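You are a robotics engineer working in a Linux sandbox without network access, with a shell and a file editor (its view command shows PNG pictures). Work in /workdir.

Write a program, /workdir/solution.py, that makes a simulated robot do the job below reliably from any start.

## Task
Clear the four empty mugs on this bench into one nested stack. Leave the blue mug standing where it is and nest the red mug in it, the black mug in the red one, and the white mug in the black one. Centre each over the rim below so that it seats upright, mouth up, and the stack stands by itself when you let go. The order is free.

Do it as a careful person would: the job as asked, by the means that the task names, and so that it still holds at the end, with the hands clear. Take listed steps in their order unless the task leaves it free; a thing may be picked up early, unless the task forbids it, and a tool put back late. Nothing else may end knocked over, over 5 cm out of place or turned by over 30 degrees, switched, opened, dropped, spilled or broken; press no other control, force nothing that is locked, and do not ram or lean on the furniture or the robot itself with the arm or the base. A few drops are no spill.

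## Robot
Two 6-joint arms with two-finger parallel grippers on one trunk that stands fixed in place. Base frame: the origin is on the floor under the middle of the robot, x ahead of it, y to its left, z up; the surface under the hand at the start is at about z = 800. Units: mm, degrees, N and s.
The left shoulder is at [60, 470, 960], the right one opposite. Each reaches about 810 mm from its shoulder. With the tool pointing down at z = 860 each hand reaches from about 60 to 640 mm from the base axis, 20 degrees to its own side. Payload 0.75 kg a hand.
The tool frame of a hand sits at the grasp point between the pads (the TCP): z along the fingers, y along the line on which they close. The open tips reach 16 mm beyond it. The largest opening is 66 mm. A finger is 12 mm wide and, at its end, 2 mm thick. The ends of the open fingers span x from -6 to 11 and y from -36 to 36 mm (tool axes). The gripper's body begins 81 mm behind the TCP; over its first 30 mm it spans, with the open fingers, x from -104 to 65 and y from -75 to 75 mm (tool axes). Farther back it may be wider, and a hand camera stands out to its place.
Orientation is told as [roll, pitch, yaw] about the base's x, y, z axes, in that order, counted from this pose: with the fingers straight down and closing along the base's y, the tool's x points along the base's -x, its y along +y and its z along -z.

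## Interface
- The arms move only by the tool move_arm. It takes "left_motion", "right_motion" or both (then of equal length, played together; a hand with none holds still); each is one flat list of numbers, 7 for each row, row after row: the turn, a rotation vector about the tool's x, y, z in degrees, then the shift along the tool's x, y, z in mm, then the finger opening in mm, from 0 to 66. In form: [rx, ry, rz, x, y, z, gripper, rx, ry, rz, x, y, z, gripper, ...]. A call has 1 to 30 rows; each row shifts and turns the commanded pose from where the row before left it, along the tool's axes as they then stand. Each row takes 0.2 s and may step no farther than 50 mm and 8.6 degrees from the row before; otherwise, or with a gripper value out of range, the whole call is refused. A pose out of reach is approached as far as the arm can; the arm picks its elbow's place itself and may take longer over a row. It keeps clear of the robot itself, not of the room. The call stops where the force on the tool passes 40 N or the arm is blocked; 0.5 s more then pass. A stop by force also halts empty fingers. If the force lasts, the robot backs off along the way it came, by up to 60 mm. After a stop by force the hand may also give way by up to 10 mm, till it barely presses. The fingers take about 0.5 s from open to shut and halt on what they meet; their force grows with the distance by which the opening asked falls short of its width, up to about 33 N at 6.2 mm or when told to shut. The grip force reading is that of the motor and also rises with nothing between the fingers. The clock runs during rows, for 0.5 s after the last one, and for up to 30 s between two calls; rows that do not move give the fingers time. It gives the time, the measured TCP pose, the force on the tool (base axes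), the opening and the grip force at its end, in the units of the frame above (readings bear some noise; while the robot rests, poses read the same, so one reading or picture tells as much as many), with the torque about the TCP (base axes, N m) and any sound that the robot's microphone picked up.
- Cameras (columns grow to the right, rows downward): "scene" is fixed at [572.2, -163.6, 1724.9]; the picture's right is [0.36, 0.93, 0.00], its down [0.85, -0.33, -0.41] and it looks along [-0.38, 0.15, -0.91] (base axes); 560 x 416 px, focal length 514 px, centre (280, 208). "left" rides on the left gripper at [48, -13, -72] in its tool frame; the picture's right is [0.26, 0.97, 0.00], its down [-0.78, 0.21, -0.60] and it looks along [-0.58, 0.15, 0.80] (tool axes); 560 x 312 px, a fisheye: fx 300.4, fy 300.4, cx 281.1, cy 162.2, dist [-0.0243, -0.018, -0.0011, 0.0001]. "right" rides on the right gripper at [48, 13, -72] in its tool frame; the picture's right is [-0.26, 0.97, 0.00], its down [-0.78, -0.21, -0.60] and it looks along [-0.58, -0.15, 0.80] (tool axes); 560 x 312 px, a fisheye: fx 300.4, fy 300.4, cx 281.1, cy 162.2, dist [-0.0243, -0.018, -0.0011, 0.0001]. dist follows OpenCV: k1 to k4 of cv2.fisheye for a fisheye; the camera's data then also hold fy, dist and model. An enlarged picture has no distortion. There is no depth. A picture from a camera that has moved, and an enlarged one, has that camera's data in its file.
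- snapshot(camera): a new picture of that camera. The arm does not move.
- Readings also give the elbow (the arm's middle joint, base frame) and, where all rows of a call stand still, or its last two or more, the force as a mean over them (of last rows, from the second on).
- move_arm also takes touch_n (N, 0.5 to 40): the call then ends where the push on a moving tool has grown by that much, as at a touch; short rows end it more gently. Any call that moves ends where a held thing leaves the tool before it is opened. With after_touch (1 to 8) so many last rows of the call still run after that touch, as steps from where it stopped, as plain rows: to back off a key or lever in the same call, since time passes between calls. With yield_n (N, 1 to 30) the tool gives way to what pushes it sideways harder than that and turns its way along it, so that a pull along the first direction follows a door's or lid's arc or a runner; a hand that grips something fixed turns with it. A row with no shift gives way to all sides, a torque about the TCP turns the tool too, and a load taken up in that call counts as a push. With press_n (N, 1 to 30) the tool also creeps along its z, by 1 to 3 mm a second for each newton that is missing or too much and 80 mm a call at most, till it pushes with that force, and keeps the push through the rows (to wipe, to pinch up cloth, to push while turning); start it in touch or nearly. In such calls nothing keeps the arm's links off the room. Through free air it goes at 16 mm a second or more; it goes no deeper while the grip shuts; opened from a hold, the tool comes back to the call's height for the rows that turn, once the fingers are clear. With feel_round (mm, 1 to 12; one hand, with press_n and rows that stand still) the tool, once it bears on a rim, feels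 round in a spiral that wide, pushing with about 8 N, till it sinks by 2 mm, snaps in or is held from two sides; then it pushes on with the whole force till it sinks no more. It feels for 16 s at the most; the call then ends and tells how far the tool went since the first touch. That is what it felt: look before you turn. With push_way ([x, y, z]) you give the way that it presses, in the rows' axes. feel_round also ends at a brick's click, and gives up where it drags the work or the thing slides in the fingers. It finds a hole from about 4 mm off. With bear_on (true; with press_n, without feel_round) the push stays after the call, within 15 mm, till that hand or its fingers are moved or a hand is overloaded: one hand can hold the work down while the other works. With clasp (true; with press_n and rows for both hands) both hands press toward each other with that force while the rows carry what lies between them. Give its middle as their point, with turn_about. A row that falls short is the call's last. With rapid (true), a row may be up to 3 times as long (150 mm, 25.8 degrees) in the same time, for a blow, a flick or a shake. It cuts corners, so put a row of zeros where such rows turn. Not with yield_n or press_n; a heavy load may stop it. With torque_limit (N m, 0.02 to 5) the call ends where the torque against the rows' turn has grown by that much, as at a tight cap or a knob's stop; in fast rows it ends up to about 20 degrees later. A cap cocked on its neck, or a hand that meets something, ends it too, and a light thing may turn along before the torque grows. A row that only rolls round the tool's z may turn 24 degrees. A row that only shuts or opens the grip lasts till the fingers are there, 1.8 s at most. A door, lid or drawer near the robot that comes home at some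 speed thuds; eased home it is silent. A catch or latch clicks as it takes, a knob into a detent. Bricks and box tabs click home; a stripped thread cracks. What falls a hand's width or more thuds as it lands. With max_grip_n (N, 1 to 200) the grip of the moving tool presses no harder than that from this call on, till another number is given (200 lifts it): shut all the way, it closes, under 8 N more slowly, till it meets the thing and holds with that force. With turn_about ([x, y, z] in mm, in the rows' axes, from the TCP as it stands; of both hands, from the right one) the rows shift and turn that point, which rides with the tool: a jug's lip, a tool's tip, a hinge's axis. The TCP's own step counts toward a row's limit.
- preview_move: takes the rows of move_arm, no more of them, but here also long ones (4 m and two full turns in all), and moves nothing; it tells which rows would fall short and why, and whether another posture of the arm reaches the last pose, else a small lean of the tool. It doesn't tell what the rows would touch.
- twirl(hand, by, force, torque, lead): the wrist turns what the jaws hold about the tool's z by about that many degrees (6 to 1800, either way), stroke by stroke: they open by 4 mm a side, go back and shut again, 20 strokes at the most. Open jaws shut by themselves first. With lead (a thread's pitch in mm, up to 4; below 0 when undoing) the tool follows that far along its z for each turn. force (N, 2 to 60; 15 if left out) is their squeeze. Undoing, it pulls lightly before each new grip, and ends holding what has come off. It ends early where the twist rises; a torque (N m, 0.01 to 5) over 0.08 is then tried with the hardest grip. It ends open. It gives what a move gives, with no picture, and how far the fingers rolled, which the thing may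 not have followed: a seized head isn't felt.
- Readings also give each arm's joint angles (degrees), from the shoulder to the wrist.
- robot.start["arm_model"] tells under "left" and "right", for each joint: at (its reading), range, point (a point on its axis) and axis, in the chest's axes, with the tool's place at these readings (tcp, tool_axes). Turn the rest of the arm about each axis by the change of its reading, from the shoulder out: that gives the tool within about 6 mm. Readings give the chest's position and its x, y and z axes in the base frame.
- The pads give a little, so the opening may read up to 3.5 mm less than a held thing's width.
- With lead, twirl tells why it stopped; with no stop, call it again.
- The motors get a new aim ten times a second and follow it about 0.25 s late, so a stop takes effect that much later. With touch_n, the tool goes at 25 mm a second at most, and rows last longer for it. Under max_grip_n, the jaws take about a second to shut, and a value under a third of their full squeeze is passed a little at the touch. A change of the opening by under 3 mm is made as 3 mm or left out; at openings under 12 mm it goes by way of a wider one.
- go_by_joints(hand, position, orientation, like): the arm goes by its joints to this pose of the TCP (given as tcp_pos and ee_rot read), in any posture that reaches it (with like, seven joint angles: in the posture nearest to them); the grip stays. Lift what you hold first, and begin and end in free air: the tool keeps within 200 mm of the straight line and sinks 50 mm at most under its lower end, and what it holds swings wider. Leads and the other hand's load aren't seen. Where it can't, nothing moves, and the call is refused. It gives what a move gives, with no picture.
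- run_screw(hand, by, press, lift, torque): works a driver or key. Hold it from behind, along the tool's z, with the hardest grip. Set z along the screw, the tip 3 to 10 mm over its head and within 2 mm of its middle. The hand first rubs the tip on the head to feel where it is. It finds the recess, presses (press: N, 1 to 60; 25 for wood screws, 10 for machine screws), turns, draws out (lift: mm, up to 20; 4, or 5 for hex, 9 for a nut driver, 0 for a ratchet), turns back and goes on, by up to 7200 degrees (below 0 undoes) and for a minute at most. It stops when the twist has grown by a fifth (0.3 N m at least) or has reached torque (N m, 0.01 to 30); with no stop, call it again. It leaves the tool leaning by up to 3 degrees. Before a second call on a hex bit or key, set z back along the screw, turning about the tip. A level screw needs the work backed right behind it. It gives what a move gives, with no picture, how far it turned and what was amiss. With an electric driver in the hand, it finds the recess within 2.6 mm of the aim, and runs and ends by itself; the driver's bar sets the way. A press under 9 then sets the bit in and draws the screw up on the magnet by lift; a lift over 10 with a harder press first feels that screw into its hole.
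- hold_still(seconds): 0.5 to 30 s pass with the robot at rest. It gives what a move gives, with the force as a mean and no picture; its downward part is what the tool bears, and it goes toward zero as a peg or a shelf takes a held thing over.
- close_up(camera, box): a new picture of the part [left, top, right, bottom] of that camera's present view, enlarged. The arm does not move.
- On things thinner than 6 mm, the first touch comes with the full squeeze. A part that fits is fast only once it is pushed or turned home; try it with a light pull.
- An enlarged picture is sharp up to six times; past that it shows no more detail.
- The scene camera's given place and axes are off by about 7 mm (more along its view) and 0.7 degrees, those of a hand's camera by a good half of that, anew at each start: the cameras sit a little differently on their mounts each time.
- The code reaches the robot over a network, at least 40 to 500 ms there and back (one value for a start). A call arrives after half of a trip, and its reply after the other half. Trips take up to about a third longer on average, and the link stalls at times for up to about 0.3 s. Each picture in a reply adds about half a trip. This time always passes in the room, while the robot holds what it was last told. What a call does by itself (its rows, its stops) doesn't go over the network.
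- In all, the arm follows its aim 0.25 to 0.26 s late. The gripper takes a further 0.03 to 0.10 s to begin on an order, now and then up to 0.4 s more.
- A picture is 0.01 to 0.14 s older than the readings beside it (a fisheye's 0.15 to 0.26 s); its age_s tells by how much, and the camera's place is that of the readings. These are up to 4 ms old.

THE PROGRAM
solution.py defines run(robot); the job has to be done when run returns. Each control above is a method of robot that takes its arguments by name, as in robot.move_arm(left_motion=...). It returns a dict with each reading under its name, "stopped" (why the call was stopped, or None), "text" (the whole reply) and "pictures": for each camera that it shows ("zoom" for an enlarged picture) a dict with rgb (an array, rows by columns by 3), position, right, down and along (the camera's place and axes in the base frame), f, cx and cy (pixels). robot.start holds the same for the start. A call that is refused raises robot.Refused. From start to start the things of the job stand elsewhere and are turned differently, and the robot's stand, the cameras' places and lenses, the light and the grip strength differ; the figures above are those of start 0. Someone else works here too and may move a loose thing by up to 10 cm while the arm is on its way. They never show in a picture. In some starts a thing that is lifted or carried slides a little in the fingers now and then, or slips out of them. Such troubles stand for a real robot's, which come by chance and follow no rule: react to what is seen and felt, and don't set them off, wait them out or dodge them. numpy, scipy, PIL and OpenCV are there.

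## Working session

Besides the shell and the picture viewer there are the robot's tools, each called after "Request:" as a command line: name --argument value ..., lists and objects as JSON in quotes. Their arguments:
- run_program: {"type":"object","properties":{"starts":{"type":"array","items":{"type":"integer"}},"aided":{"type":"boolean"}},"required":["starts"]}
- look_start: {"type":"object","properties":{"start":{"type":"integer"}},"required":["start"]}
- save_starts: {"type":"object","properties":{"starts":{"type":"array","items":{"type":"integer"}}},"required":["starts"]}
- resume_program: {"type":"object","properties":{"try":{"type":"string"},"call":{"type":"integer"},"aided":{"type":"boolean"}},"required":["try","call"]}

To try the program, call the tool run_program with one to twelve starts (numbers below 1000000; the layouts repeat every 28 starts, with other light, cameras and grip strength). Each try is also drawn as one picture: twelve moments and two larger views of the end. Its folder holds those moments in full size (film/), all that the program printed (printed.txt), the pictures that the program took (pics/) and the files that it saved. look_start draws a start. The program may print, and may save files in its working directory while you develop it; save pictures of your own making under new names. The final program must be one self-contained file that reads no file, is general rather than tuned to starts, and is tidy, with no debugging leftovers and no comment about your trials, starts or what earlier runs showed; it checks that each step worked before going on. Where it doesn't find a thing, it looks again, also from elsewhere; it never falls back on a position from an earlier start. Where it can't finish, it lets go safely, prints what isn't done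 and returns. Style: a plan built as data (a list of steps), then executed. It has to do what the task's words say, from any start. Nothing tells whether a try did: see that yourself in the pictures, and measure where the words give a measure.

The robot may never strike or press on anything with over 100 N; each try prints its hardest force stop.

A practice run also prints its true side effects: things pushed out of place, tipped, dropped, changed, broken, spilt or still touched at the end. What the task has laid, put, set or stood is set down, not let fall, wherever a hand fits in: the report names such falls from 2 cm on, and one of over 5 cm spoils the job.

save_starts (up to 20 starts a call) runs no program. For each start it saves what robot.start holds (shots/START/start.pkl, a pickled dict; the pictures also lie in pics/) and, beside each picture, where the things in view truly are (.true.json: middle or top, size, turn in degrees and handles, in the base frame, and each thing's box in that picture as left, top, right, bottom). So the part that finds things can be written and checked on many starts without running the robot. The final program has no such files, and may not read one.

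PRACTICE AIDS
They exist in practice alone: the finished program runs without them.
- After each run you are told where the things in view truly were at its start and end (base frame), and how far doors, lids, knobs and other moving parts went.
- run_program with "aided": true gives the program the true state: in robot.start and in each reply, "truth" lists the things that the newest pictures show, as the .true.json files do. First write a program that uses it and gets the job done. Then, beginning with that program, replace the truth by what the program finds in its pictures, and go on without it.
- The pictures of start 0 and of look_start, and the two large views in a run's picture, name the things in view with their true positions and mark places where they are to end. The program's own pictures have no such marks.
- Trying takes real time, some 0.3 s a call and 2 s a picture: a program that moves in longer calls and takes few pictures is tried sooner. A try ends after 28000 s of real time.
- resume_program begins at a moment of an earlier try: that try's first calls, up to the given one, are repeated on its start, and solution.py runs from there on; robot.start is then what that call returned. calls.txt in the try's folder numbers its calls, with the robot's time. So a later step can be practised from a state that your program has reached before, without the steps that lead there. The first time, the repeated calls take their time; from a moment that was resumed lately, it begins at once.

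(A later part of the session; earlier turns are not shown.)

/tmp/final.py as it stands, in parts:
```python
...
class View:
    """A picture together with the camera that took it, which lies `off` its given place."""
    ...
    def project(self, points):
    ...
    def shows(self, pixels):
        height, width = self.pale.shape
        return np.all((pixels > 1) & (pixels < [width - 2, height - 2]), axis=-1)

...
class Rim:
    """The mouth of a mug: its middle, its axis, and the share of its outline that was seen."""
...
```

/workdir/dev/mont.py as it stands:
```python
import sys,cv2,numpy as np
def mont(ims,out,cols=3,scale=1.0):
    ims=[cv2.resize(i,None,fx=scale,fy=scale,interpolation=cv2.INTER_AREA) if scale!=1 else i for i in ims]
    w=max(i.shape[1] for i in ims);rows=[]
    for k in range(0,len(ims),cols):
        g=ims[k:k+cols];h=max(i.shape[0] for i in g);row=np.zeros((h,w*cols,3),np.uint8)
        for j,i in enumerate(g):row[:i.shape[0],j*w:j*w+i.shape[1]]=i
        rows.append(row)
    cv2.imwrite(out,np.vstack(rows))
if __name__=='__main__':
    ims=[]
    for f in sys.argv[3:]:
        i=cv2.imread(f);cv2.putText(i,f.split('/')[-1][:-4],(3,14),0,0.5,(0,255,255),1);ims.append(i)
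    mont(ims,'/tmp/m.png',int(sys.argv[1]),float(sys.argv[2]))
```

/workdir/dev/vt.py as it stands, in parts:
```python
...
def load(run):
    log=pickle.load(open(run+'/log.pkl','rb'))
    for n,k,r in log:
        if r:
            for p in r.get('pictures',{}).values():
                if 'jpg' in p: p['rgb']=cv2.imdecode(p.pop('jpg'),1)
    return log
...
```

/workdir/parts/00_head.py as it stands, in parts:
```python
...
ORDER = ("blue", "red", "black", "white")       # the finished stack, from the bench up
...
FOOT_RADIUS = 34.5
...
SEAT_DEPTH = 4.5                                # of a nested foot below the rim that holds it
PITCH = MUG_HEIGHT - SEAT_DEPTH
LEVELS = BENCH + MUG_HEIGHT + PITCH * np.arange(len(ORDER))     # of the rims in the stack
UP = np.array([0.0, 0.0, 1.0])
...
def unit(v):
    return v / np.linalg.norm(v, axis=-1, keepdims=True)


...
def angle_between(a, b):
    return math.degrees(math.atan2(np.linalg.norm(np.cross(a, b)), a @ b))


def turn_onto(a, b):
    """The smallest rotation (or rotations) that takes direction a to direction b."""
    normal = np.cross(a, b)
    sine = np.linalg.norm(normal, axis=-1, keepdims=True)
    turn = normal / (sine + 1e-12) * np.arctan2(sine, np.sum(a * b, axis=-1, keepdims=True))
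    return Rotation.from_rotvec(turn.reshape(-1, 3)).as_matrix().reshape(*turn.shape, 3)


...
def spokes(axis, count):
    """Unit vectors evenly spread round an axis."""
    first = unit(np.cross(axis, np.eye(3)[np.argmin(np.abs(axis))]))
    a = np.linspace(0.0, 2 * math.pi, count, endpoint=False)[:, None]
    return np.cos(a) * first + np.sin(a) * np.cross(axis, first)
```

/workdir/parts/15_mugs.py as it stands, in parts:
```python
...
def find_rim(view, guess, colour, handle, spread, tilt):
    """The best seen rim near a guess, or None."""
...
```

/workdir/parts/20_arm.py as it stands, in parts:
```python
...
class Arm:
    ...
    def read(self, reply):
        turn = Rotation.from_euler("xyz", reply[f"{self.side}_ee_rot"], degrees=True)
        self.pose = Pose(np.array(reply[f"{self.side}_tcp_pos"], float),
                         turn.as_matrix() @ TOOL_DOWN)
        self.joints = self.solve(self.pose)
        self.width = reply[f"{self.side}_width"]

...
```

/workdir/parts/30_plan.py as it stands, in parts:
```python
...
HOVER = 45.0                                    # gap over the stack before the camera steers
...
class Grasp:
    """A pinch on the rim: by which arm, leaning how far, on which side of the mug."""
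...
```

```bash
cd /workdir; cat parts/10_vision.py parts/17_fallen.py; cat dev/waitdata.py; cat dev/build.sh; ls dev; ls runs | tail -30
```

```text
# ---------------------------------------------------------------- seeing

class View:
    """A picture together with the camera that took it, which lies `off` its given place."""

    def __init__(self, picture, off=0.0):
        self.data, self.off = picture, off
        self.rgb = np.asarray(picture["rgb"], np.float32)
        self.pale = self.rgb.min(axis=2)        # high on cream and white, low on every colour
        self.eye = np.array(picture["position"], float) + off
        axes = [picture[name] for name in ("right", "down", "along")]
        self.axes = Rotation.from_matrix(axes).as_matrix()

    def project(self, points):
        d = self.data
        local = (np.asarray(points) - self.eye) @ self.axes.T
        if d.get("dist") is None:
            flat = local[..., :2] / np.maximum(local[..., 2:], 1e-6)
        else:
            out = np.maximum(np.linalg.norm(local[..., :2], axis=-1, keepdims=True), 1e-9)
            t = np.arctan2(out, local[..., 2:])
            t = t * (1 + sum(k * t ** (2 * i + 2) for i, k in enumerate(d["dist"])))
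            flat = local[..., :2] * t / out
        return flat * [d["f"], d.get("fy", d["f"])] + [d["cx"] - 0.5, d["cy"] - 0.5]

    def scale(self, point):
        """Pixels per mm at a point."""
        return self.data["f"] / np.linalg.norm(point - self.eye)

    def shows(self, pixels):
        height, width = self.pale.shape
        return np.all((pixels > 1) & (pixels < [width - 2, height - 2]), axis=-1)

    @staticmethod
    def sample(image, pixels):
        if image.ndim == 3:
            return np.stack([View.sample(image[..., c], pixels) for c in range(image.shape[2])],
                            axis=-1)
        return map_coordinates(image, [pixels[..., 1], pixels[..., 0]], order=1, mode="nearest")


@dataclass
class Rim:
    """The mouth of a mug: its middle, its axis, and the share of its outline that was seen."""
    centre: np.ndarray
    axis: np.ndarray
    seen: float = 0.0

    @property
    def foot(self):
        return self.centre - MUG_HEIGHT * self.axis


@dataclass
class Mug:
    """A mug's rim, and the azimuth that its handle has when the mug is stood upright."""
    rim: Rim
    handle: float

    @classmethod
    def resting(cls, place, azimuth, rest):
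        """A mug with its middle over a place, tipped toward an azimuth in one of the RESTS."""
        tilt, height, roll = rest
        axis = spin(2, azimuth) @ spin(1, tilt) @ UP
        middle = np.array([*place[:2], BENCH + height])
        return cls(Rim(middle + MUG_HEIGHT / 2 * axis, axis), azimuth + roll)

    @property
    def middle(self):
        return (self.rim.centre + self.rim.foot) / 2

    @property
    def tilt(self):
        return angle_between(self.rim.axis, UP)

    @property
    def storey(self):
        """0 on the bench, 1 in a mug on the bench, and so on."""
        return int(np.argmin(np.abs(LEVELS - self.rim.centre[2])))

    def on_handle(self, points):
        """Points in the handle's plane, given as distance from the axis and depth."""
        out = turn_onto(UP, self.rim.axis) @ level(self.handle)
        return self.rim.centre + np.asarray(points) @ [out, -self.rim.axis]

    def handle_balls(self):
        return np.array([[*point, 20.0] for point in self.on_handle([(57, 28), (57, 55)])])

    def balls(self):
        """Balls (x, y, z, radius) that cover it; the first two lie on its axis, the upper first."""
        ends = [[*(self.rim.centre + 28 * spoke - depth * self.rim.axis), 12.0]
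                for depth in (8, 83) for spoke in spokes(self.rim.axis, 6)]
        body = [[*point, MUG_RADIUS] for point in self.on_handle([(0, 30), (0, 55)])]
        return np.vstack([body, ends, self.handle_balls()])

    def distance(self, other):
        """How far its two ends lie from those of another mug, taken together."""
        return (np.linalg.norm(self.rim.centre - other.rim.centre)
                + np.linalg.norm(self.rim.foot - other.rim.foot))

    def pushed(self, pivot, angle, slide=0.0):
        turn = spin(2, angle)
        return Mug(Rim(pivot + turn @ (self.rim.centre - pivot) + slide, turn @ self.rim.axis),
                   self.handle + angle)


def sharp_edges(view, centre, axis, radial, white, handle=None):
    """Points on a mug's edges, the way in which the picture pales at each, and which are sharp.

    A coloured mug shows the border of its lining.  A white one has no such border, so the
    outlines of the rounded lip serve, the outer one behind and the inner one in front, and
    after these points come those on the outline of its body.
    """
    if handle is not None:
        long, short = level(handle + LONG_WAY + np.array([0, 90])) @ turn_onto(UP, axis).T
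        radial = radial + OVALITY * radial @ (np.outer(long, long) - np.outer(short, short))
    ring = centre + (WALL_RADIUS * radial - LIP * axis if white else GLAZE_RADIUS * radial)
    sight = unit(view.eye - ring)
    rise, facing = sight @ axis, np.sum(sight * radial, axis=1)
    outward = unit(rise[:, None] * radial - facing[:, None] * axis)
    if not white:
        return ring, -outward, np.full(len(ring), True)
    across = np.cross(axis, view.eye - centre)
    cosine = min(MUG_RADIUS / np.linalg.norm(across), 1.0)
    flanks = np.array([cosine * unit(np.cross(across, axis))
                       + sign * math.sqrt(1 - cosine ** 2) * unit(across) for sign in (1, -1)])
    body = centre + FLANK[:, :1] * flanks[:, None] - FLANK[:, 1:] * axis
    return (np.vstack([ring + LIP * outward, ring - LIP * outward, *body]),
            np.vstack([-outward, outward, -flanks.repeat(len(FLANK), axis=0)]),
            np.hstack([facing < 0.4 * rise, facing > -0.3 * rise, np.full(2 * len(FLANK), True)]))


def in_picture(view, points, paling):
    """Pixels of points on edges, and the ways in which the picture pales there."""
    pixels = view.project(points)
    return pixels, unit(view.project(points + 0.1 * paling) - pixels)


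def fit_rim(view, guess, white, handle=None, reach=3.0, tilt_doubt=10.0, muted=None):
    """Pull a rim onto the edges in the picture that lie within `reach` of its outline.

    Those on the `muted` side count only at the end, so that a finger there can't lead it astray.
    """
    scale = view.scale(guess.centre)
    blur = max(0.8, 0.2 * scale)
    doubt = np.array([40.0] * 3 + [math.radians(tilt_doubt)] * 2)
    swing = spokes(guess.axis, 4)[:2]
    start_radial = spokes(guess.axis, 144)
    state = np.zeros(5)

    def placed(s):
        turn = Rotation.from_rotvec(s[3:] @ swing)
        return guess.centre + s[:3], turn.apply(guess.axis), turn.apply(start_radial)

    def outline(s):
        return view.project(sharp_edges(view, *placed(s), white, handle)[0])

    for width in np.maximum(np.geomspace(reach, 0.45, 6) * scale, 1.0):
        points, paling, sharp = sharp_edges(view, *placed(state), white, handle)
        pixels, normals = in_picture(view, points, paling)
        steps = np.arange(-2 * width - 3, 2 * width + 3.01, 0.5)
        across = pixels[:, None] + steps[None, :, None] * normals[:, None]
        sideways = 0.4 * scale * normals[:, None, ::-1] * [1, -1]
        profile = sum(view.sample(view.pale, across + k * sideways) for k in (-1, 0, 1)) / 3
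        slope = 2 * gaussian_filter1d(profile, 2 * blur, axis=1, order=1)
        flanks = slope[2 * len(start_radial):]
        np.abs(flanks, out=flanks)              # a shaded body may be darker than the bench
        before, here, after = slope[:, :-2], slope[:, 1:-1], slope[:, 2:]
        peaks = np.where((here >= before) & (here > after), np.maximum(here, 0), 0)
        best = np.argmax(peaks * np.exp(-0.5 * (steps[1:-1] / width) ** 2), axis=1)
        at = np.arange(len(best)), best
        bend = np.minimum(before[at] - 2 * here[at] + after[at], -1e-6)
        offset = steps[1:-1][best] + 0.25 * (before[at] - after[at]) / bend
        strength = np.clip((peaks[at] * blur - 2.0) / 6.0, 0, 4) * (sharp & view.shows(pixels))
        if muted is not None and width > 0.7 * scale:
            strength *= (points - guess.centre) @ muted < 25

        deltas = np.diag([0.1] * 3 + [0.002] * 2)
        jacobian = np.stack([np.sum((outline(state + d) - pixels) * normals, axis=1) / d.sum()
                             for d in deltas], axis=1)
        jacobian[np.abs(jacobian * deltas.diagonal()).max(axis=1) > 0.3 * scale] = 0
        change = np.zeros(5)
        for limit in np.geomspace(2.0, 0.8, 6) * width:
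            miss = offset - jacobian @ change
            weight = strength * np.maximum(1 - (miss / limit) ** 2, 0) ** 2
            weighted = jacobian.T * weight / (0.3 * scale) ** 2
            change = np.linalg.solve(weighted @ jacobian + np.diag(doubt ** -2),
                                     weighted @ offset - state / doubt ** 2)
        state = state + change
        centre, axis, _ = placed(state)
        sight = unit(view.eye - centre)
        mirrored = 2 * (axis @ sight) * sight - axis    # a ring tilted this way looks much the same
        if mirrored @ guess.axis > axis @ guess.axis:
            state[3:] = swing @ Rotation.from_matrix(turn_onto(guess.axis, mirrored)).as_rotvec()
    on_line = (np.abs(offset - jacobian @ change) < max(0.3 * scale, 0.6)) & (strength > 0.3)
    rings = on_line[:len(start_radial) * (1 + white)].reshape(-1, len(start_radial))
    edge_on = axis @ sight < 0.15               # such a ring fits any straight edge
    return Rim(*placed(state)[:2], 0.0 if edge_on else float(rings.any(axis=0).mean()))


def rim_guesses(view, guess, white, spread, tilt):
    """The likeliest places of a rim within `spread` and `tilt` of a guess."""
    cell = 1.5
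    shrink = 1 / max(cell * view.scale(guess.centre), 1.0)
    small = cv2.resize(np.sqrt(view.pale), None, fx=shrink, fy=shrink,
                       interpolation=cv2.INTER_AREA)
    small = cv2.GaussianBlur(small, (0, 0), 0.8)
    slope = np.stack(np.gradient(small)[::-1], axis=-1)
    slope /= np.linalg.norm(slope, axis=-1, keepdims=True) + 0.5
    sight = guess.centre - view.eye
    sides = spokes(unit(sight), 4)[:2]
    to_pixels = (view.project(guess.centre + sides) - view.project(guess.centre)) * shrink
    span = int(spread * np.abs(to_pixels).max()) + 1
    pad = span + 1
    slope = np.pad(slope, ((2 * pad, 2 * pad), (2 * pad, 2 * pad), (0, 0)))
    swing = spokes(guess.axis, 4)[:2]
    tilts = np.radians(np.linspace(-tilt, tilt, 2 * math.ceil(tilt / 5) + 1))
    stretch = min(spread / np.linalg.norm(sight), 0.2)
    depths = np.linspace(-stretch, stretch, 2 * math.ceil(stretch / 0.05) + 1)

    shapes, scores = [], []
    for depth, a, b in itertools.product(depths, tilts, tilts):
        centre = guess.centre + depth * sight
        axis = unit(guess.axis + a * swing[0] + b * swing[1])
        points, paling, sharp = sharp_edges(view, centre, axis, spokes(axis, 40), white)
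        pixels, normals = in_picture(view, points[sharp], paling[sharp])
        cells = np.round((pixels + 0.5) * shrink - 0.5).astype(int)
        cells = np.clip(cells, -pad, np.array(small.shape[::-1]) + pad - 1) + 2 * pad
        rises = np.array([slope[y - span:y + span + 1, x - span:x + span + 1] @ n
                          for (x, y), n in zip(cells, normals)])
        shapes.append((centre, axis))
        scores.append([rises.sum(axis=0), np.square(rises).sum(axis=0)])
    guesses = []
    for score in np.swapaxes(scores, 0, 1):     # the second also finds a mouth that is in shade
        best = score.max(axis=0)
        rows, columns = np.nonzero(best == maximum_filter(best, 5))
        for k in np.argsort(-best[rows, columns])[:3]:
            centre, axis = shapes[np.argmax(score[:, rows[k], columns[k]])]
            shift = np.linalg.solve(to_pixels.T, [columns[k] - span, rows[k] - span]) @ sides
            guesses.append(Rim(centre + shift, axis))
    return guesses


def edge_field(image, faint):
    """Edges as vectors of twice their angle, so that either side may be the paler one."""
    down, right = np.gradient(np.atleast_3d(cv2.GaussianBlur(image, (0, 0), 0.8)), axis=(0, 1))
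    field = np.dstack([(right ** 2 - down ** 2).sum(axis=2), (2 * right * down).sum(axis=2)])
    return field / (np.linalg.norm(field, axis=2, keepdims=True) + faint)


def drawing(view, mug, shrink):
    """The edge field of a mug's outline and near end in a shrunken picture, and its corner."""
    rim, radial = mug.rim, spokes(mug.rim.axis, 24)
    mouth, sole = rim.centre + GLAZE_RADIUS * radial, rim.foot + FOOT_RADIUS * radial
    body = np.vstack([rim.centre - LIP * rim.axis + MUG_RADIUS * radial, mouth, sole,
                      rim.foot + 5 * rim.axis + FLANK[-1, 0] * radial])
    end = mouth if rim.axis @ (view.eye - mug.middle) > 0 else sole
    parts = [(view.project(part) + 0.5) * shrink
             for part in (body, end, mug.on_handle(HANDLE_LOOP))]
    corner = np.vstack(parts).min(axis=0).astype(int) - 6
    size = np.vstack(parts).max(axis=0).astype(int) + 7 - corner
    body, end, handle = (np.int32(4 * (part - corner)) for part in parts)
    mask = np.zeros(4 * size[::-1], np.float32)
    cv2.fillConvexPoly(mask, cv2.convexHull(body), 1.0)
    cv2.polylines(mask, [handle], False, 1.0, round(36 * shrink * view.scale(mug.middle)))
    cv2.fillConvexPoly(mask, cv2.convexHull(end), 2.0)
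    field = edge_field(cv2.resize(mask, size, interpolation=cv2.INTER_AREA), 0.1)
    return field / np.linalg.norm(field, axis=2).sum(), corner


def match_rest(view, place, spread, azimuths):
    """The resting mug near a place that fits the picture best; `seen` tells how well."""
    place = np.array([*place[:2], BENCH + MUG_RADIUS])
    shrink = min(0.6 / view.scale(place), 1.0)
    field = edge_field(cv2.resize(np.sqrt(view.rgb), None, fx=shrink, fy=shrink,
                                  interpolation=cv2.INTER_AREA), 0.04)
    to_pixels = (view.project(place + np.eye(3)[:2]) - view.project(place)) * shrink
    span, pad = int(spread * np.abs(to_pixels).max()) + 1, 200
    field = np.pad(field, ((pad, pad), (pad, pad), (0, 0)))
    best = None
    for azimuth, rest in itertools.product(azimuths, RESTS):
        outline, corner = drawing(view, Mug.resting(place, azimuth, rest), shrink)
        (left, top), (height, width) = corner + pad - span, outline.shape[:2]
        window = field[top:top + height + 2 * span, left:left + width + 2 * span]
        _, fit, _, at = cv2.minMaxLoc(cv2.matchTemplate(window, outline, cv2.TM_CCORR))
        if best is None or fit > best.rim.seen:
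            best = Mug.resting(place[:2] + np.linalg.solve(to_pixels.T, np.subtract(at, span)),
                              azimuth, rest)
            best.rim.seen = fit
    return best


def changed_places(view, earlier):
    """Places that cover the patches of the bench where a mug may have come or gone."""
    now, then = (np.sqrt(cv2.GaussianBlur(v.rgb, (0, 0), 1.0)) for v in (view, earlier))
    grid = bench_grid(BENCH + MUG_RADIUS, 5.0)
    pixels = view.project(grid)
    changed = view.sample(np.abs(now - then).max(axis=2), pixels) > 1.0
    share = cv2.GaussianBlur(np.float32(changed), (0, 0), 5.0) * view.shows(pixels)
    return spaced(grid[share > 0.3][np.argsort(-share[share > 0.3])], 55.0)[:12]


def body_colour(view, mug):
    """The colour of a fallen mug, judged against the bench round it."""
    near_side = unit(np.cross(mug.rim.axis, np.cross(view.eye - mug.middle, mug.rim.axis)))
    body = mug.middle + MUG_RADIUS * near_side + 15 * spokes(near_side, 24)
    glaze, bench = (np.median(view.sample(view.rgb, view.project(points)), axis=0) + 1.0
                    for points in (body, mug.middle + 80 * spokes(UP, 48)))
    red, green, blue = glaze / bench
    if red > 1.7 * green:
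        return "red"
    if blue > 1.6 * red:
        return "blue"
    return "white" if green > 1.1 else "black"


exec(open('/workdir/dev/vt.py').read())
import re,os
D=[]
for d in sorted(glob.glob('runs/0[23][0-9]_start*')):
    if int(d[5:8])<27 or not os.path.exists(d+'/log.pkl'): continue
    L=pickle.load(open(d+'/log.pkl','rb'));ch=[l.split('choose')[1].replace('[',' ').replace(']',' ').split() for l in open(d+'/dbg.txt') if ' choose ' in l];c=-1;w=None
    for i,(n,k,r) in enumerate(L):
        if n=='note:choose': c+=1;w=None;first=True
        if n=='snapshot' and k['camera']!='scene': snap=i
        if r and 'left_tcp_pos' in r: last=r
        if n=='note:watch' and first: w=(snap,last)
        if n=='note:seat' and first and w:
            first=False;s=ch[c][0];pose=lambda r:Pose(np.array(r[s+'_tcp_pos']),Rotation.from_euler('xyz',r[s+'_ee_rot'],degrees=True).as_matrix()@TOOL_DOWN)
            g=Grasp(None,float(ch[c][1]),int(ch[c][2]));gz=float(ch[c][8]);exp=g.held(pose(last)).centre[2]-gz
            U=turn_onto(k['base'][1],UP);top=U@(k['top'][0]-k['base'][0])
            D.append(dict(run=d[5:],drop=exp-(top[2]-PITCH),lean=g.lean,side=g.side,arm=s,pic=next(iter(L[w[0]][2]['pictures'].values())),base=k['base'],top=k['top'],w=last[s+'_width'],z=gz,wait=pose(w[1]).place,over=pose(last).place,axis=k['axis'],off=k['off']))
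pickle.dump(D,open('/tmp/wait.pkl','wb'))
#!/bin/bash
cd /workdir; cat parts/*.py dev/hook.py $@ > solution.py; python3 -m py_compile solution.py
axes.py
bench.py
bench2.py
build.sh
creep.py
ctx.sh
dd.sh
drop.py
drophook.py
exp1.py
exp2.py
fails.py
final.sh
final_v1.py
final_v2.py
fingers.py
fingers2.py
foldtest.py
handledata.py
handletest.py
hook.py
inhand.py
kin_test.py
lg.sh
lyingdata.py
lyingtest.py
lyingtest2.py
mkbench.py
mkbench2.py
mont.py
oval.py
pics.py
plantest.py
probe_base.py
pushdiag.py
pushdiag2.py
pushtest.py
replay.py
scenetest.py
seatdata.py
seatdata2.py
seatres.py
seatres2.py
shape.py
sub.py
t8.py
tilts.py
vt.py
waitdata.py
035_start200
035_start201
035_start202
035_start203
035_start204
035_start205
035_start206
035_start207
035_start208
035_start209
035_start210
035_start211
036_start200
036_start201
037_start139
037_start142
037_start144
037_start201
038_start212
038_start213
038_start214
038_start215
038_start216
038_start217
038_start218
038_start219
038_start220
038_start221
038_start222
038_start223
```

```bash
cd /workdir; ls runs/038_start221; cat runs/038_start221/printed.txt | head -30; cat dev/hook.py; cat dev/drophook.py; cat dev/vt.py; cat dev/pics.py; cat dev/lg.sh
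```

```text
calls.txt
film
film.png
pics
printed.txt
solution.py
Setback: the right arm was stopped (stopped in row 12 (right hand): the held thing left the tool; the commanded pose is now the measured one).
Setback: not found: the white mug.
Setback: not found: the white mug.
Setback: not found: the white mug.
Setback: not found: the white mug.
Setback: not found: the white mug.
Setback: not found: the white mug.
Setback: not found: the white mug.
Setback: not found: the white mug.
Setback: not found: the white mug.
Setback: not found: the white mug.
Setback: not found: the white mug.
Setback: not found: the white mug.
Setback: not found: the white mug.
Not done, or not seen to be: the white mug in the stack.


# ===== dev hook
import pickle as _pk, sys as _sys, builtins as _bi
np.set_printoptions(precision=1,suppress=True,linewidth=200)
class _Rec:
    def __init__(s,robot):
        s._r=robot;s.start=robot.start;s.Refused=robot.Refused;s.log=[('start',{},robot.start)];s.truth=robot.start.get('truth');s.t=0;s.n=0;s.last=robot.start
    def note(s,tag,**kw): s.log.append(('note:'+tag,kw,None))
    def __getattr__(s,name):
        def call(**kw):
            r=getattr(s._r,name)(**kw);s.n+=1
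            if r.get('truth'): s.truth=r['truth']
            if 'time_s' in r: s.t=r['time_s']
            if 'left_ft_force' in r: s.last=r
            s.log.append((name,kw,{k:v for k,v in r.items()}));return r
        return call
    def mugs(s):
        return [(np.array(t['centre'])-19*level(t['yaw'])+[0,0,47.6],t['yaw'],t['tilt']) for t in (s.truth or []) if t['name']=='mug']
_out=open('dbg.txt','w')
def P(*a): _bi.print('%3d %5.1f'%(REC.n,REC.t),*a,file=_out,flush=True)
_prev=[set()]
def _tr():
    now=['(%d %d %d t%d)'%(*m[0],m[2]) for m in REC.mugs()];new=[x for x in now if x not in _prev[0]];_prev[0]=set(now)
    return ' T:'+' '.join(new) if new else ''
def DBG(tag,job,*a):
    REC.note(tag,**({'top':(a[2].centre,a[2].axis),'base':(job.base.centre,job.base.axis),'off':a[0],'axis':a[1]} if tag=='seat' else {}))
    h=job.holder if getattr(job,'transfer',None) else None
    st='' if h is None else 'tcp %s w%.1f F%s'%(h.pose.place,h.width,np.array(REC.last[h.side+'_ft_force']).round())
    if tag=='survey': P(tag,' '.join('%s %s h%d t%d'%(c,m.rim.centre.round().astype(int),m.handle,m.tilt) for c,m in a[0].items()),_tr())
    elif tag=='ring':
        if a[0]!='scene' or a[2].seen<.9: P(tag,a[0],a[1],a[2].centre,'%.2f'%a[2].seen)
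    elif tag=='choose': t=job.transfer;P(tag,h.side,t.grasp.lean,t.grasp.side,t.pick_heading,t.goal_heading,'goal',t.goal.centre,'cost%.1f'%t.cost)
    elif tag=='approach': P(tag,'seen%.2f'%a[0].seen,'skew',np.degrees(a[0].axis[:2]),'centre',a[1],'move',a[2].place-h.pose.place,_tr())
    elif tag=='watch': P(tag,'seen%.2f %.2f'%(a[0].seen,job.base.seen),a[0].centre,job.base.centre,np.degrees(a[0].axis[:2]),np.degrees(job.base.axis[:2]))
    elif tag=='seat': P(tag,'off',a[0],'tilt',np.degrees(a[1][:2]),'seen%.2f'%a[2].seen,st,_tr())
    elif tag=='carried': P(tag,'err',h.pose.place-a[0].place,st)
    else: P(tag,*a,st)
_run=run
def run(robot):
    global REC
    REC=_Rec(robot)
    try: _run(REC)
    finally:
        for n,k,r in REC.log:
            if r:
                for p in r.get('pictures',{}).values():
                    if 'rgb' in p: p['jpg']=cv2.imencode('.png',p.pop('rgb'))[1]
        _pk.dump(REC.log,open('log.pkl','wb'))
# practice only: tips mugs over and rights them again
_DBG=DBG
def DBG(tag,job,*a):
    _DBG(tag,job,*a)
    if tag=='lean': P('true',_tr())
    if 0:
        h=job.holder;REC.hold_still(seconds=0.5);h.look();g=job.transfer.grasp
        REC.note('inhand',tag_=tag,side=h.side,lean=g.lean,gside=g.side,place=h.pose.place,axes=h.pose.axes,mount=h.mount,colour=job.held[0],w=h.width,handle=job.held[1].handle-job.transfer.pick_heading);P('inhand',_tr())
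def _drop(job,k):
    h=job.holder;rng=np.random.default_rng(int(abs(REC.start['left_tcp_pos'][0])*10)+k)
    foot=job.transfer.grasp.held(h.pose).centre-95*UP
    for it in range(1500):
        az=rng.uniform(0,360);T=turn_onto(UP,unit(UP+2.*level(az)));goal=foot+14*UP-40*level(az)
        p=Pose(goal+T@(h.pose.place-foot),T@h.pose.axes);q=h.solve(p);m=Mug.resting(goal+70*level(az),az,RESTS[2])
        if np.isfinite(strain(q)) and 320<m.middle[0]<520 and room(h.balls(q,40,h.load),job.mugs.values())>10 and min(np.linalg.norm((m.middle-o.middle)[:2]) for o in job.mugs.values())>115 and (it>1400 or righting_cost(job.arms,m,list(job.mugs.values()))<np.inf): break
    else: raise Setback('no drop')
    P('DROP',round(az));h.travel([q],20.);h.grip(60.);h.glide(h.pose.shifted(-60*h.pose.axes[:,2]));raise Setback('practice drop')
def _run(robot):
    job=Job(robot);todo=list(PRACTICE)
    for _ in range(14):
        try:
            job.recover();job.survey()
            if all(m.tilt<FALLEN for m in job.mugs.values()):
                if not todo: return
                c=todo.pop(0);job.choose_spot(c);job.reach(c);job.lift(c);_drop(job,len(todo))
            for step,c in job.plan():
                getattr(job,step)(c)
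                if step=='review': break
        except (Setback,robot.Refused) as s:
            print('Setback:',s);DBG('SETBACK',job,s)
            if 'not found' in str(s): return
PRACTICE=('white','black','red')
import sys,pickle,time,glob,json
sys.path.insert(0,'/workdir/dev')
exec(''.join(open(f).read() for f in sorted(glob.glob('/workdir/parts/*.py'))))
from mont import mont
np.set_printoptions(precision=2,suppress=True,linewidth=200)
def draw(view,rims,white=None,im=None,col=(0,255,0)):
    if im is None: im=np.ascontiguousarray(view.rgb[:,:,::-1].astype(np.uint8))
    for i,r in enumerate(rims):
        if r is None: continue
        p=view.project(sharp_edges(view,r.centre,r.axis,spokes(r.axis,48),bool(white and white[i]))[0])
        for x,y in p:
            if abs(x)<5000 and abs(y)<5000: cv2.circle(im,(int(x*16),int(y*16)),14,col,-1,cv2.LINE_AA,4)
    return im
def truth_rims(things):
    out=[]
    for t in things:
        if t['name']=='mug':
            out.append((np.array(t['centre'])-19*level(t['yaw'])+[0,0,47.6],t['yaw'],t['tilt']))
    return out
def load(run):
    log=pickle.load(open(run+'/log.pkl','rb'))
    for n,k,r in log:
        if r:
            for p in r.get('pictures',{}).values():
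                if 'jpg' in p: p['rgb']=cv2.imdecode(p.pop('jpg'),1)
    return log
def call(log,n):
    return [e for e in log[1:] if not e[0].startswith('note')][n-1]
def vw(log,n):
    p=call(log,n)[2]['pictures'];return View(next(iter(p.values())))
# usage: pics.py size run:n run:n ... : montage of the picture taken at (or last before) call n
exec(open('/workdir/dev/vt.py').read())
S=int(sys.argv[1]);ims=[];logs={}
for a in sys.argv[2:]:
    run,n=a.split(':');n=int(n)
    if run not in logs: logs[run]=load('/workdir/runs/'+run)
    while not call(logs[run],n)[2].get('pictures'): n-=1
    im=np.ascontiguousarray(next(iter(call(logs[run],n)[2]['pictures'].values()))['rgb'][:,:,::-1]);k=S/max(im.shape[:2])
    im=cv2.resize(im,None,fx=k,fy=k,interpolation=cv2.INTER_AREA);c=np.zeros((S,S,3),np.uint8);c[:im.shape[0],:im.shape[1]]=im[:S,:S]
    c=(255*(c/255.)**.75).astype(np.uint8);cv2.putText(c,'%s #%d'%(run,n),(3,14),0,.45,(0,255,0));ims.append(c)
W=min(len(ims),1400//S)
while len(ims)%W: ims.append(ims[0]*0)
cv2.imwrite('/tmp/m.png',np.vstack([np.hstack(ims[i:i+W]) for i in range(0,len(ims),W)]))
#!/bin/bash
# compact log
grep -v "poised\|ring\|approach\| down\| shut\| rest\|carried\| step" runs/$1/dbg.txt | sed -E 's/ +/ /g; s/\[ /[/g; s/([0-9]\.[0-9]{2})[0-9]+/\1/g' | awk '/ seat /{l=$0;next} l{print l;l=""} {print}' | cut -c1-${W:-170}
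```

```bash
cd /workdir
python3 - <<'E'
import glob,re,collections
C=collections.Counter();N=0
for f in sorted(glob.glob('runs/0[23][0-9]_start*/dbg.txt')):
    if int(f[5:8])<27 or int(f[5:8]) in (31,33): continue
    L=open(f).read().split('\n')
    N+=sum(' lifted' in l for l in L)
    for i,l in enumerate(L):
        if 'SETBACK' in l and ('left the tool' in l or 'not in the fingers' in l):
            prev=[x.split()[2] for x in L[max(0,i-3):i]]
            ch=[x for x in L[:i] if ' choose ' in x][-1].split()[3:6]
            print(f[5:-8],prev,ch,re.findall(r'row \d+',l))
print(N)
E
grep -l "left the tool" runs/03[58]_*/printed.txt; tail -25 runs/038_start221/calls.txt | cut -c1-150 | head -3; grep -n "left the tool" -B8 runs/038_start221/calls.txt | cut -c1-200 | head -20
```

```text
027_start2 ['down', 'shut', 'lifted'] ['left', '45.0', '-1'] ['row 7']
028_start102 ['down', 'shut', 'lifted'] ['left', '45.0', '1'] ['row 5']
028_start2 ['down', 'shut', 'lifted'] ['left', '15.0', '1'] ['row 6']
028_start2 ['down', 'shut', 'lifted'] ['right', '35.0', '-1'] ['row 5']
029_start108 ['down', 'shut', 'lifted'] ['right', '45.0', '-1'] ['row 27']
030_start108 ['down', 'shut', 'lifted'] ['left', '25.0', '1'] ['row 5']
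030_start114 ['down', 'shut', 'lifted'] ['left', '45.0', '1'] ['row 11']
030_start115 ['down', 'shut', 'lifted'] ['right', '35.0', '-1'] ['row 7']
030_start118 ['down', 'shut', 'lifted'] ['right', '25.0', '-1'] ['row 6']
030_start118 ['down', 'shut', 'lifted'] ['right', '15.0', '-1'] ['row 8']
030_start118 ['down', 'shut', 'lifted'] ['right', '25.0', '-1'] ['row 7']
034_start125 ['poised', 'down', 'shut'] ['left', '35.0', '1'] ['row 3']
034_start125 ['down', 'shut', 'lifted'] ['right', '45.0', '-1'] ['row 4']
034_start130 ['down', 'shut', 'lifted'] ['right', '45.0', '-1'] ['row 5']
174
runs/035_start200/printed.txt
runs/035_start205/printed.txt
runs/035_start206/printed.txt
runs/038_start221/printed.txt
1398 2510.1 s close_up
1399 2510.3 s close_up
1400 2510.5 s close_up
```

```bash
cd /workdir; cat > dev/waittest.py <<'E'
exec(open('/workdir/dev/vt.py').read())
from multiprocessing import Pool
D=pickle.load(open('/tmp/wait.pkl','rb'))
def one(i):
    d=D[i];p=dict(d['pic']);p['rgb']=cv2.imdecode(p.pop('jpg'),1);v=View(p)
    k=int(np.argmin(abs(LEVELS-d['z'])));colour=ORDER[k];U=turn_onto(d['base'][1],UP)
    g=Grasp(None,d['lean'],d['side']);aside=np.array([0,100. if d['arm']=='left' else -100.,0])
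    guess=Rim(d['base'][0]+U.T@((PITCH+HOVER)*UP+aside),unit(UP+d['axis'])@U)
    inview=bool(v.shows(v.project(guess.centre)))
    ring=v.shows(v.project(guess.centre+40*spokes(UP,36))).mean()
    r=find_rim(v,guess,colour,None,45.,25.) if inview else None
    if r is None: return i,inview,ring,None,None,None
    off=U@(r.foot-d['base'][0]+SEAT_DEPTH*d['base'][1])
    return i,inview,ring,r.seen,off+d['over']-d['wait']-d['off'],angle_between(U@r.axis,d['axis'])
R=Pool(8).map(one,range(len(D)))
print(len(R),'inview',sum(r[1] for r in R),'found',sum(r[3] is not None for r in R))
E=np.array([[*r[4],r[5]] for r in R if r[3] is not None]);print('abs err pct',np.percentile(abs(E),[50,90,97,100],axis=0))
for r in R:
    if r[3] is None or abs(r[4][2])>12: print(D[r[0]]['run'],'drop%.0f'%D[r[0]]['drop'],r[1],'%.2f'%r[2],r[3] and round(r[3],2),r[4],r[5] and round(r[5]))
low=np.array([d['off'][2]-FOOT_RADIUS*np.sin(np.radians(angle_between(d['axis'],UP))) for d in D])
print('lowest edge over seat',np.sort(low)[:14].round(),np.median(low))
E
nproc; python3 dev/waittest.py
```

```text
2
140 inview 140 found 116
abs err pct [[ 3.19  3.71  3.48  1.58]
 [ 8.3   9.27  7.19  3.38]
 [10.04 36.84 21.1   5.74]
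 [13.04 41.98 28.45  8.82]]
027_start22 drop-3 True 1.00 None None None
027_start27 drop2 True 1.00 None None None
027_start27 drop-4 True 1.00 None None None
028_start101 drop3 True 1.00 None None None
028_start102 drop12 True 1.00 None None None
028_start103 drop4 True 1.00 None None None
028_start105 drop1 True 1.00 None None None
028_start106 drop1 True 1.00 None None None
028_start106 drop5 True 1.00 None None None
028_start2 drop2 True 1.00 None None None
029_start106 drop-1 True 1.00 None None None
029_start106 drop6 True 1.00 None None None
029_start109 drop3 True 1.00 None None None
029_start111 drop-3 True 1.00 None None None
029_start112 drop7 True 1.00 None None None
030_start113 drop-0 True 1.00 0.61 [ -6.47  40.02 -25.72] 5
032_start114 drop1 True 1.00 None None None
032_start121 drop1 True 1.00 None None None
032_start122 drop0 True 1.00 None None None
032_start122 drop1 True 1.00 None None None
032_start123 drop1 True 1.00 0.71 [ -6.02  37.98 -21.36] 3
032_start123 drop4 True 1.00 0.62 [ 13.04 -37.75 -28.45] 9
034_start123 drop1 True 1.00 0.7 [ -4.83  35.73 -20.77] 3
034_start123 drop6 True 1.00 0.64 [  9.94 -41.98 -27.36] 7
034_start125 drop7 True 1.00 None None None
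034_start125 drop7 True 1.00 None None None
034_start128 drop-6 True 1.00 None None None
034_start129 drop-1 True 1.00 0.9 [ 2.57  6.49 12.81] 1
034_start130 drop3 True 1.00 None None None
037_start142 drop2 True 1.00 None None None
lowest edge over seat [ 7.  8. 10. 11. 12. 14. 20. 20. 21. 22. 22. 22. 24. 24.] 36.80644823478808
```

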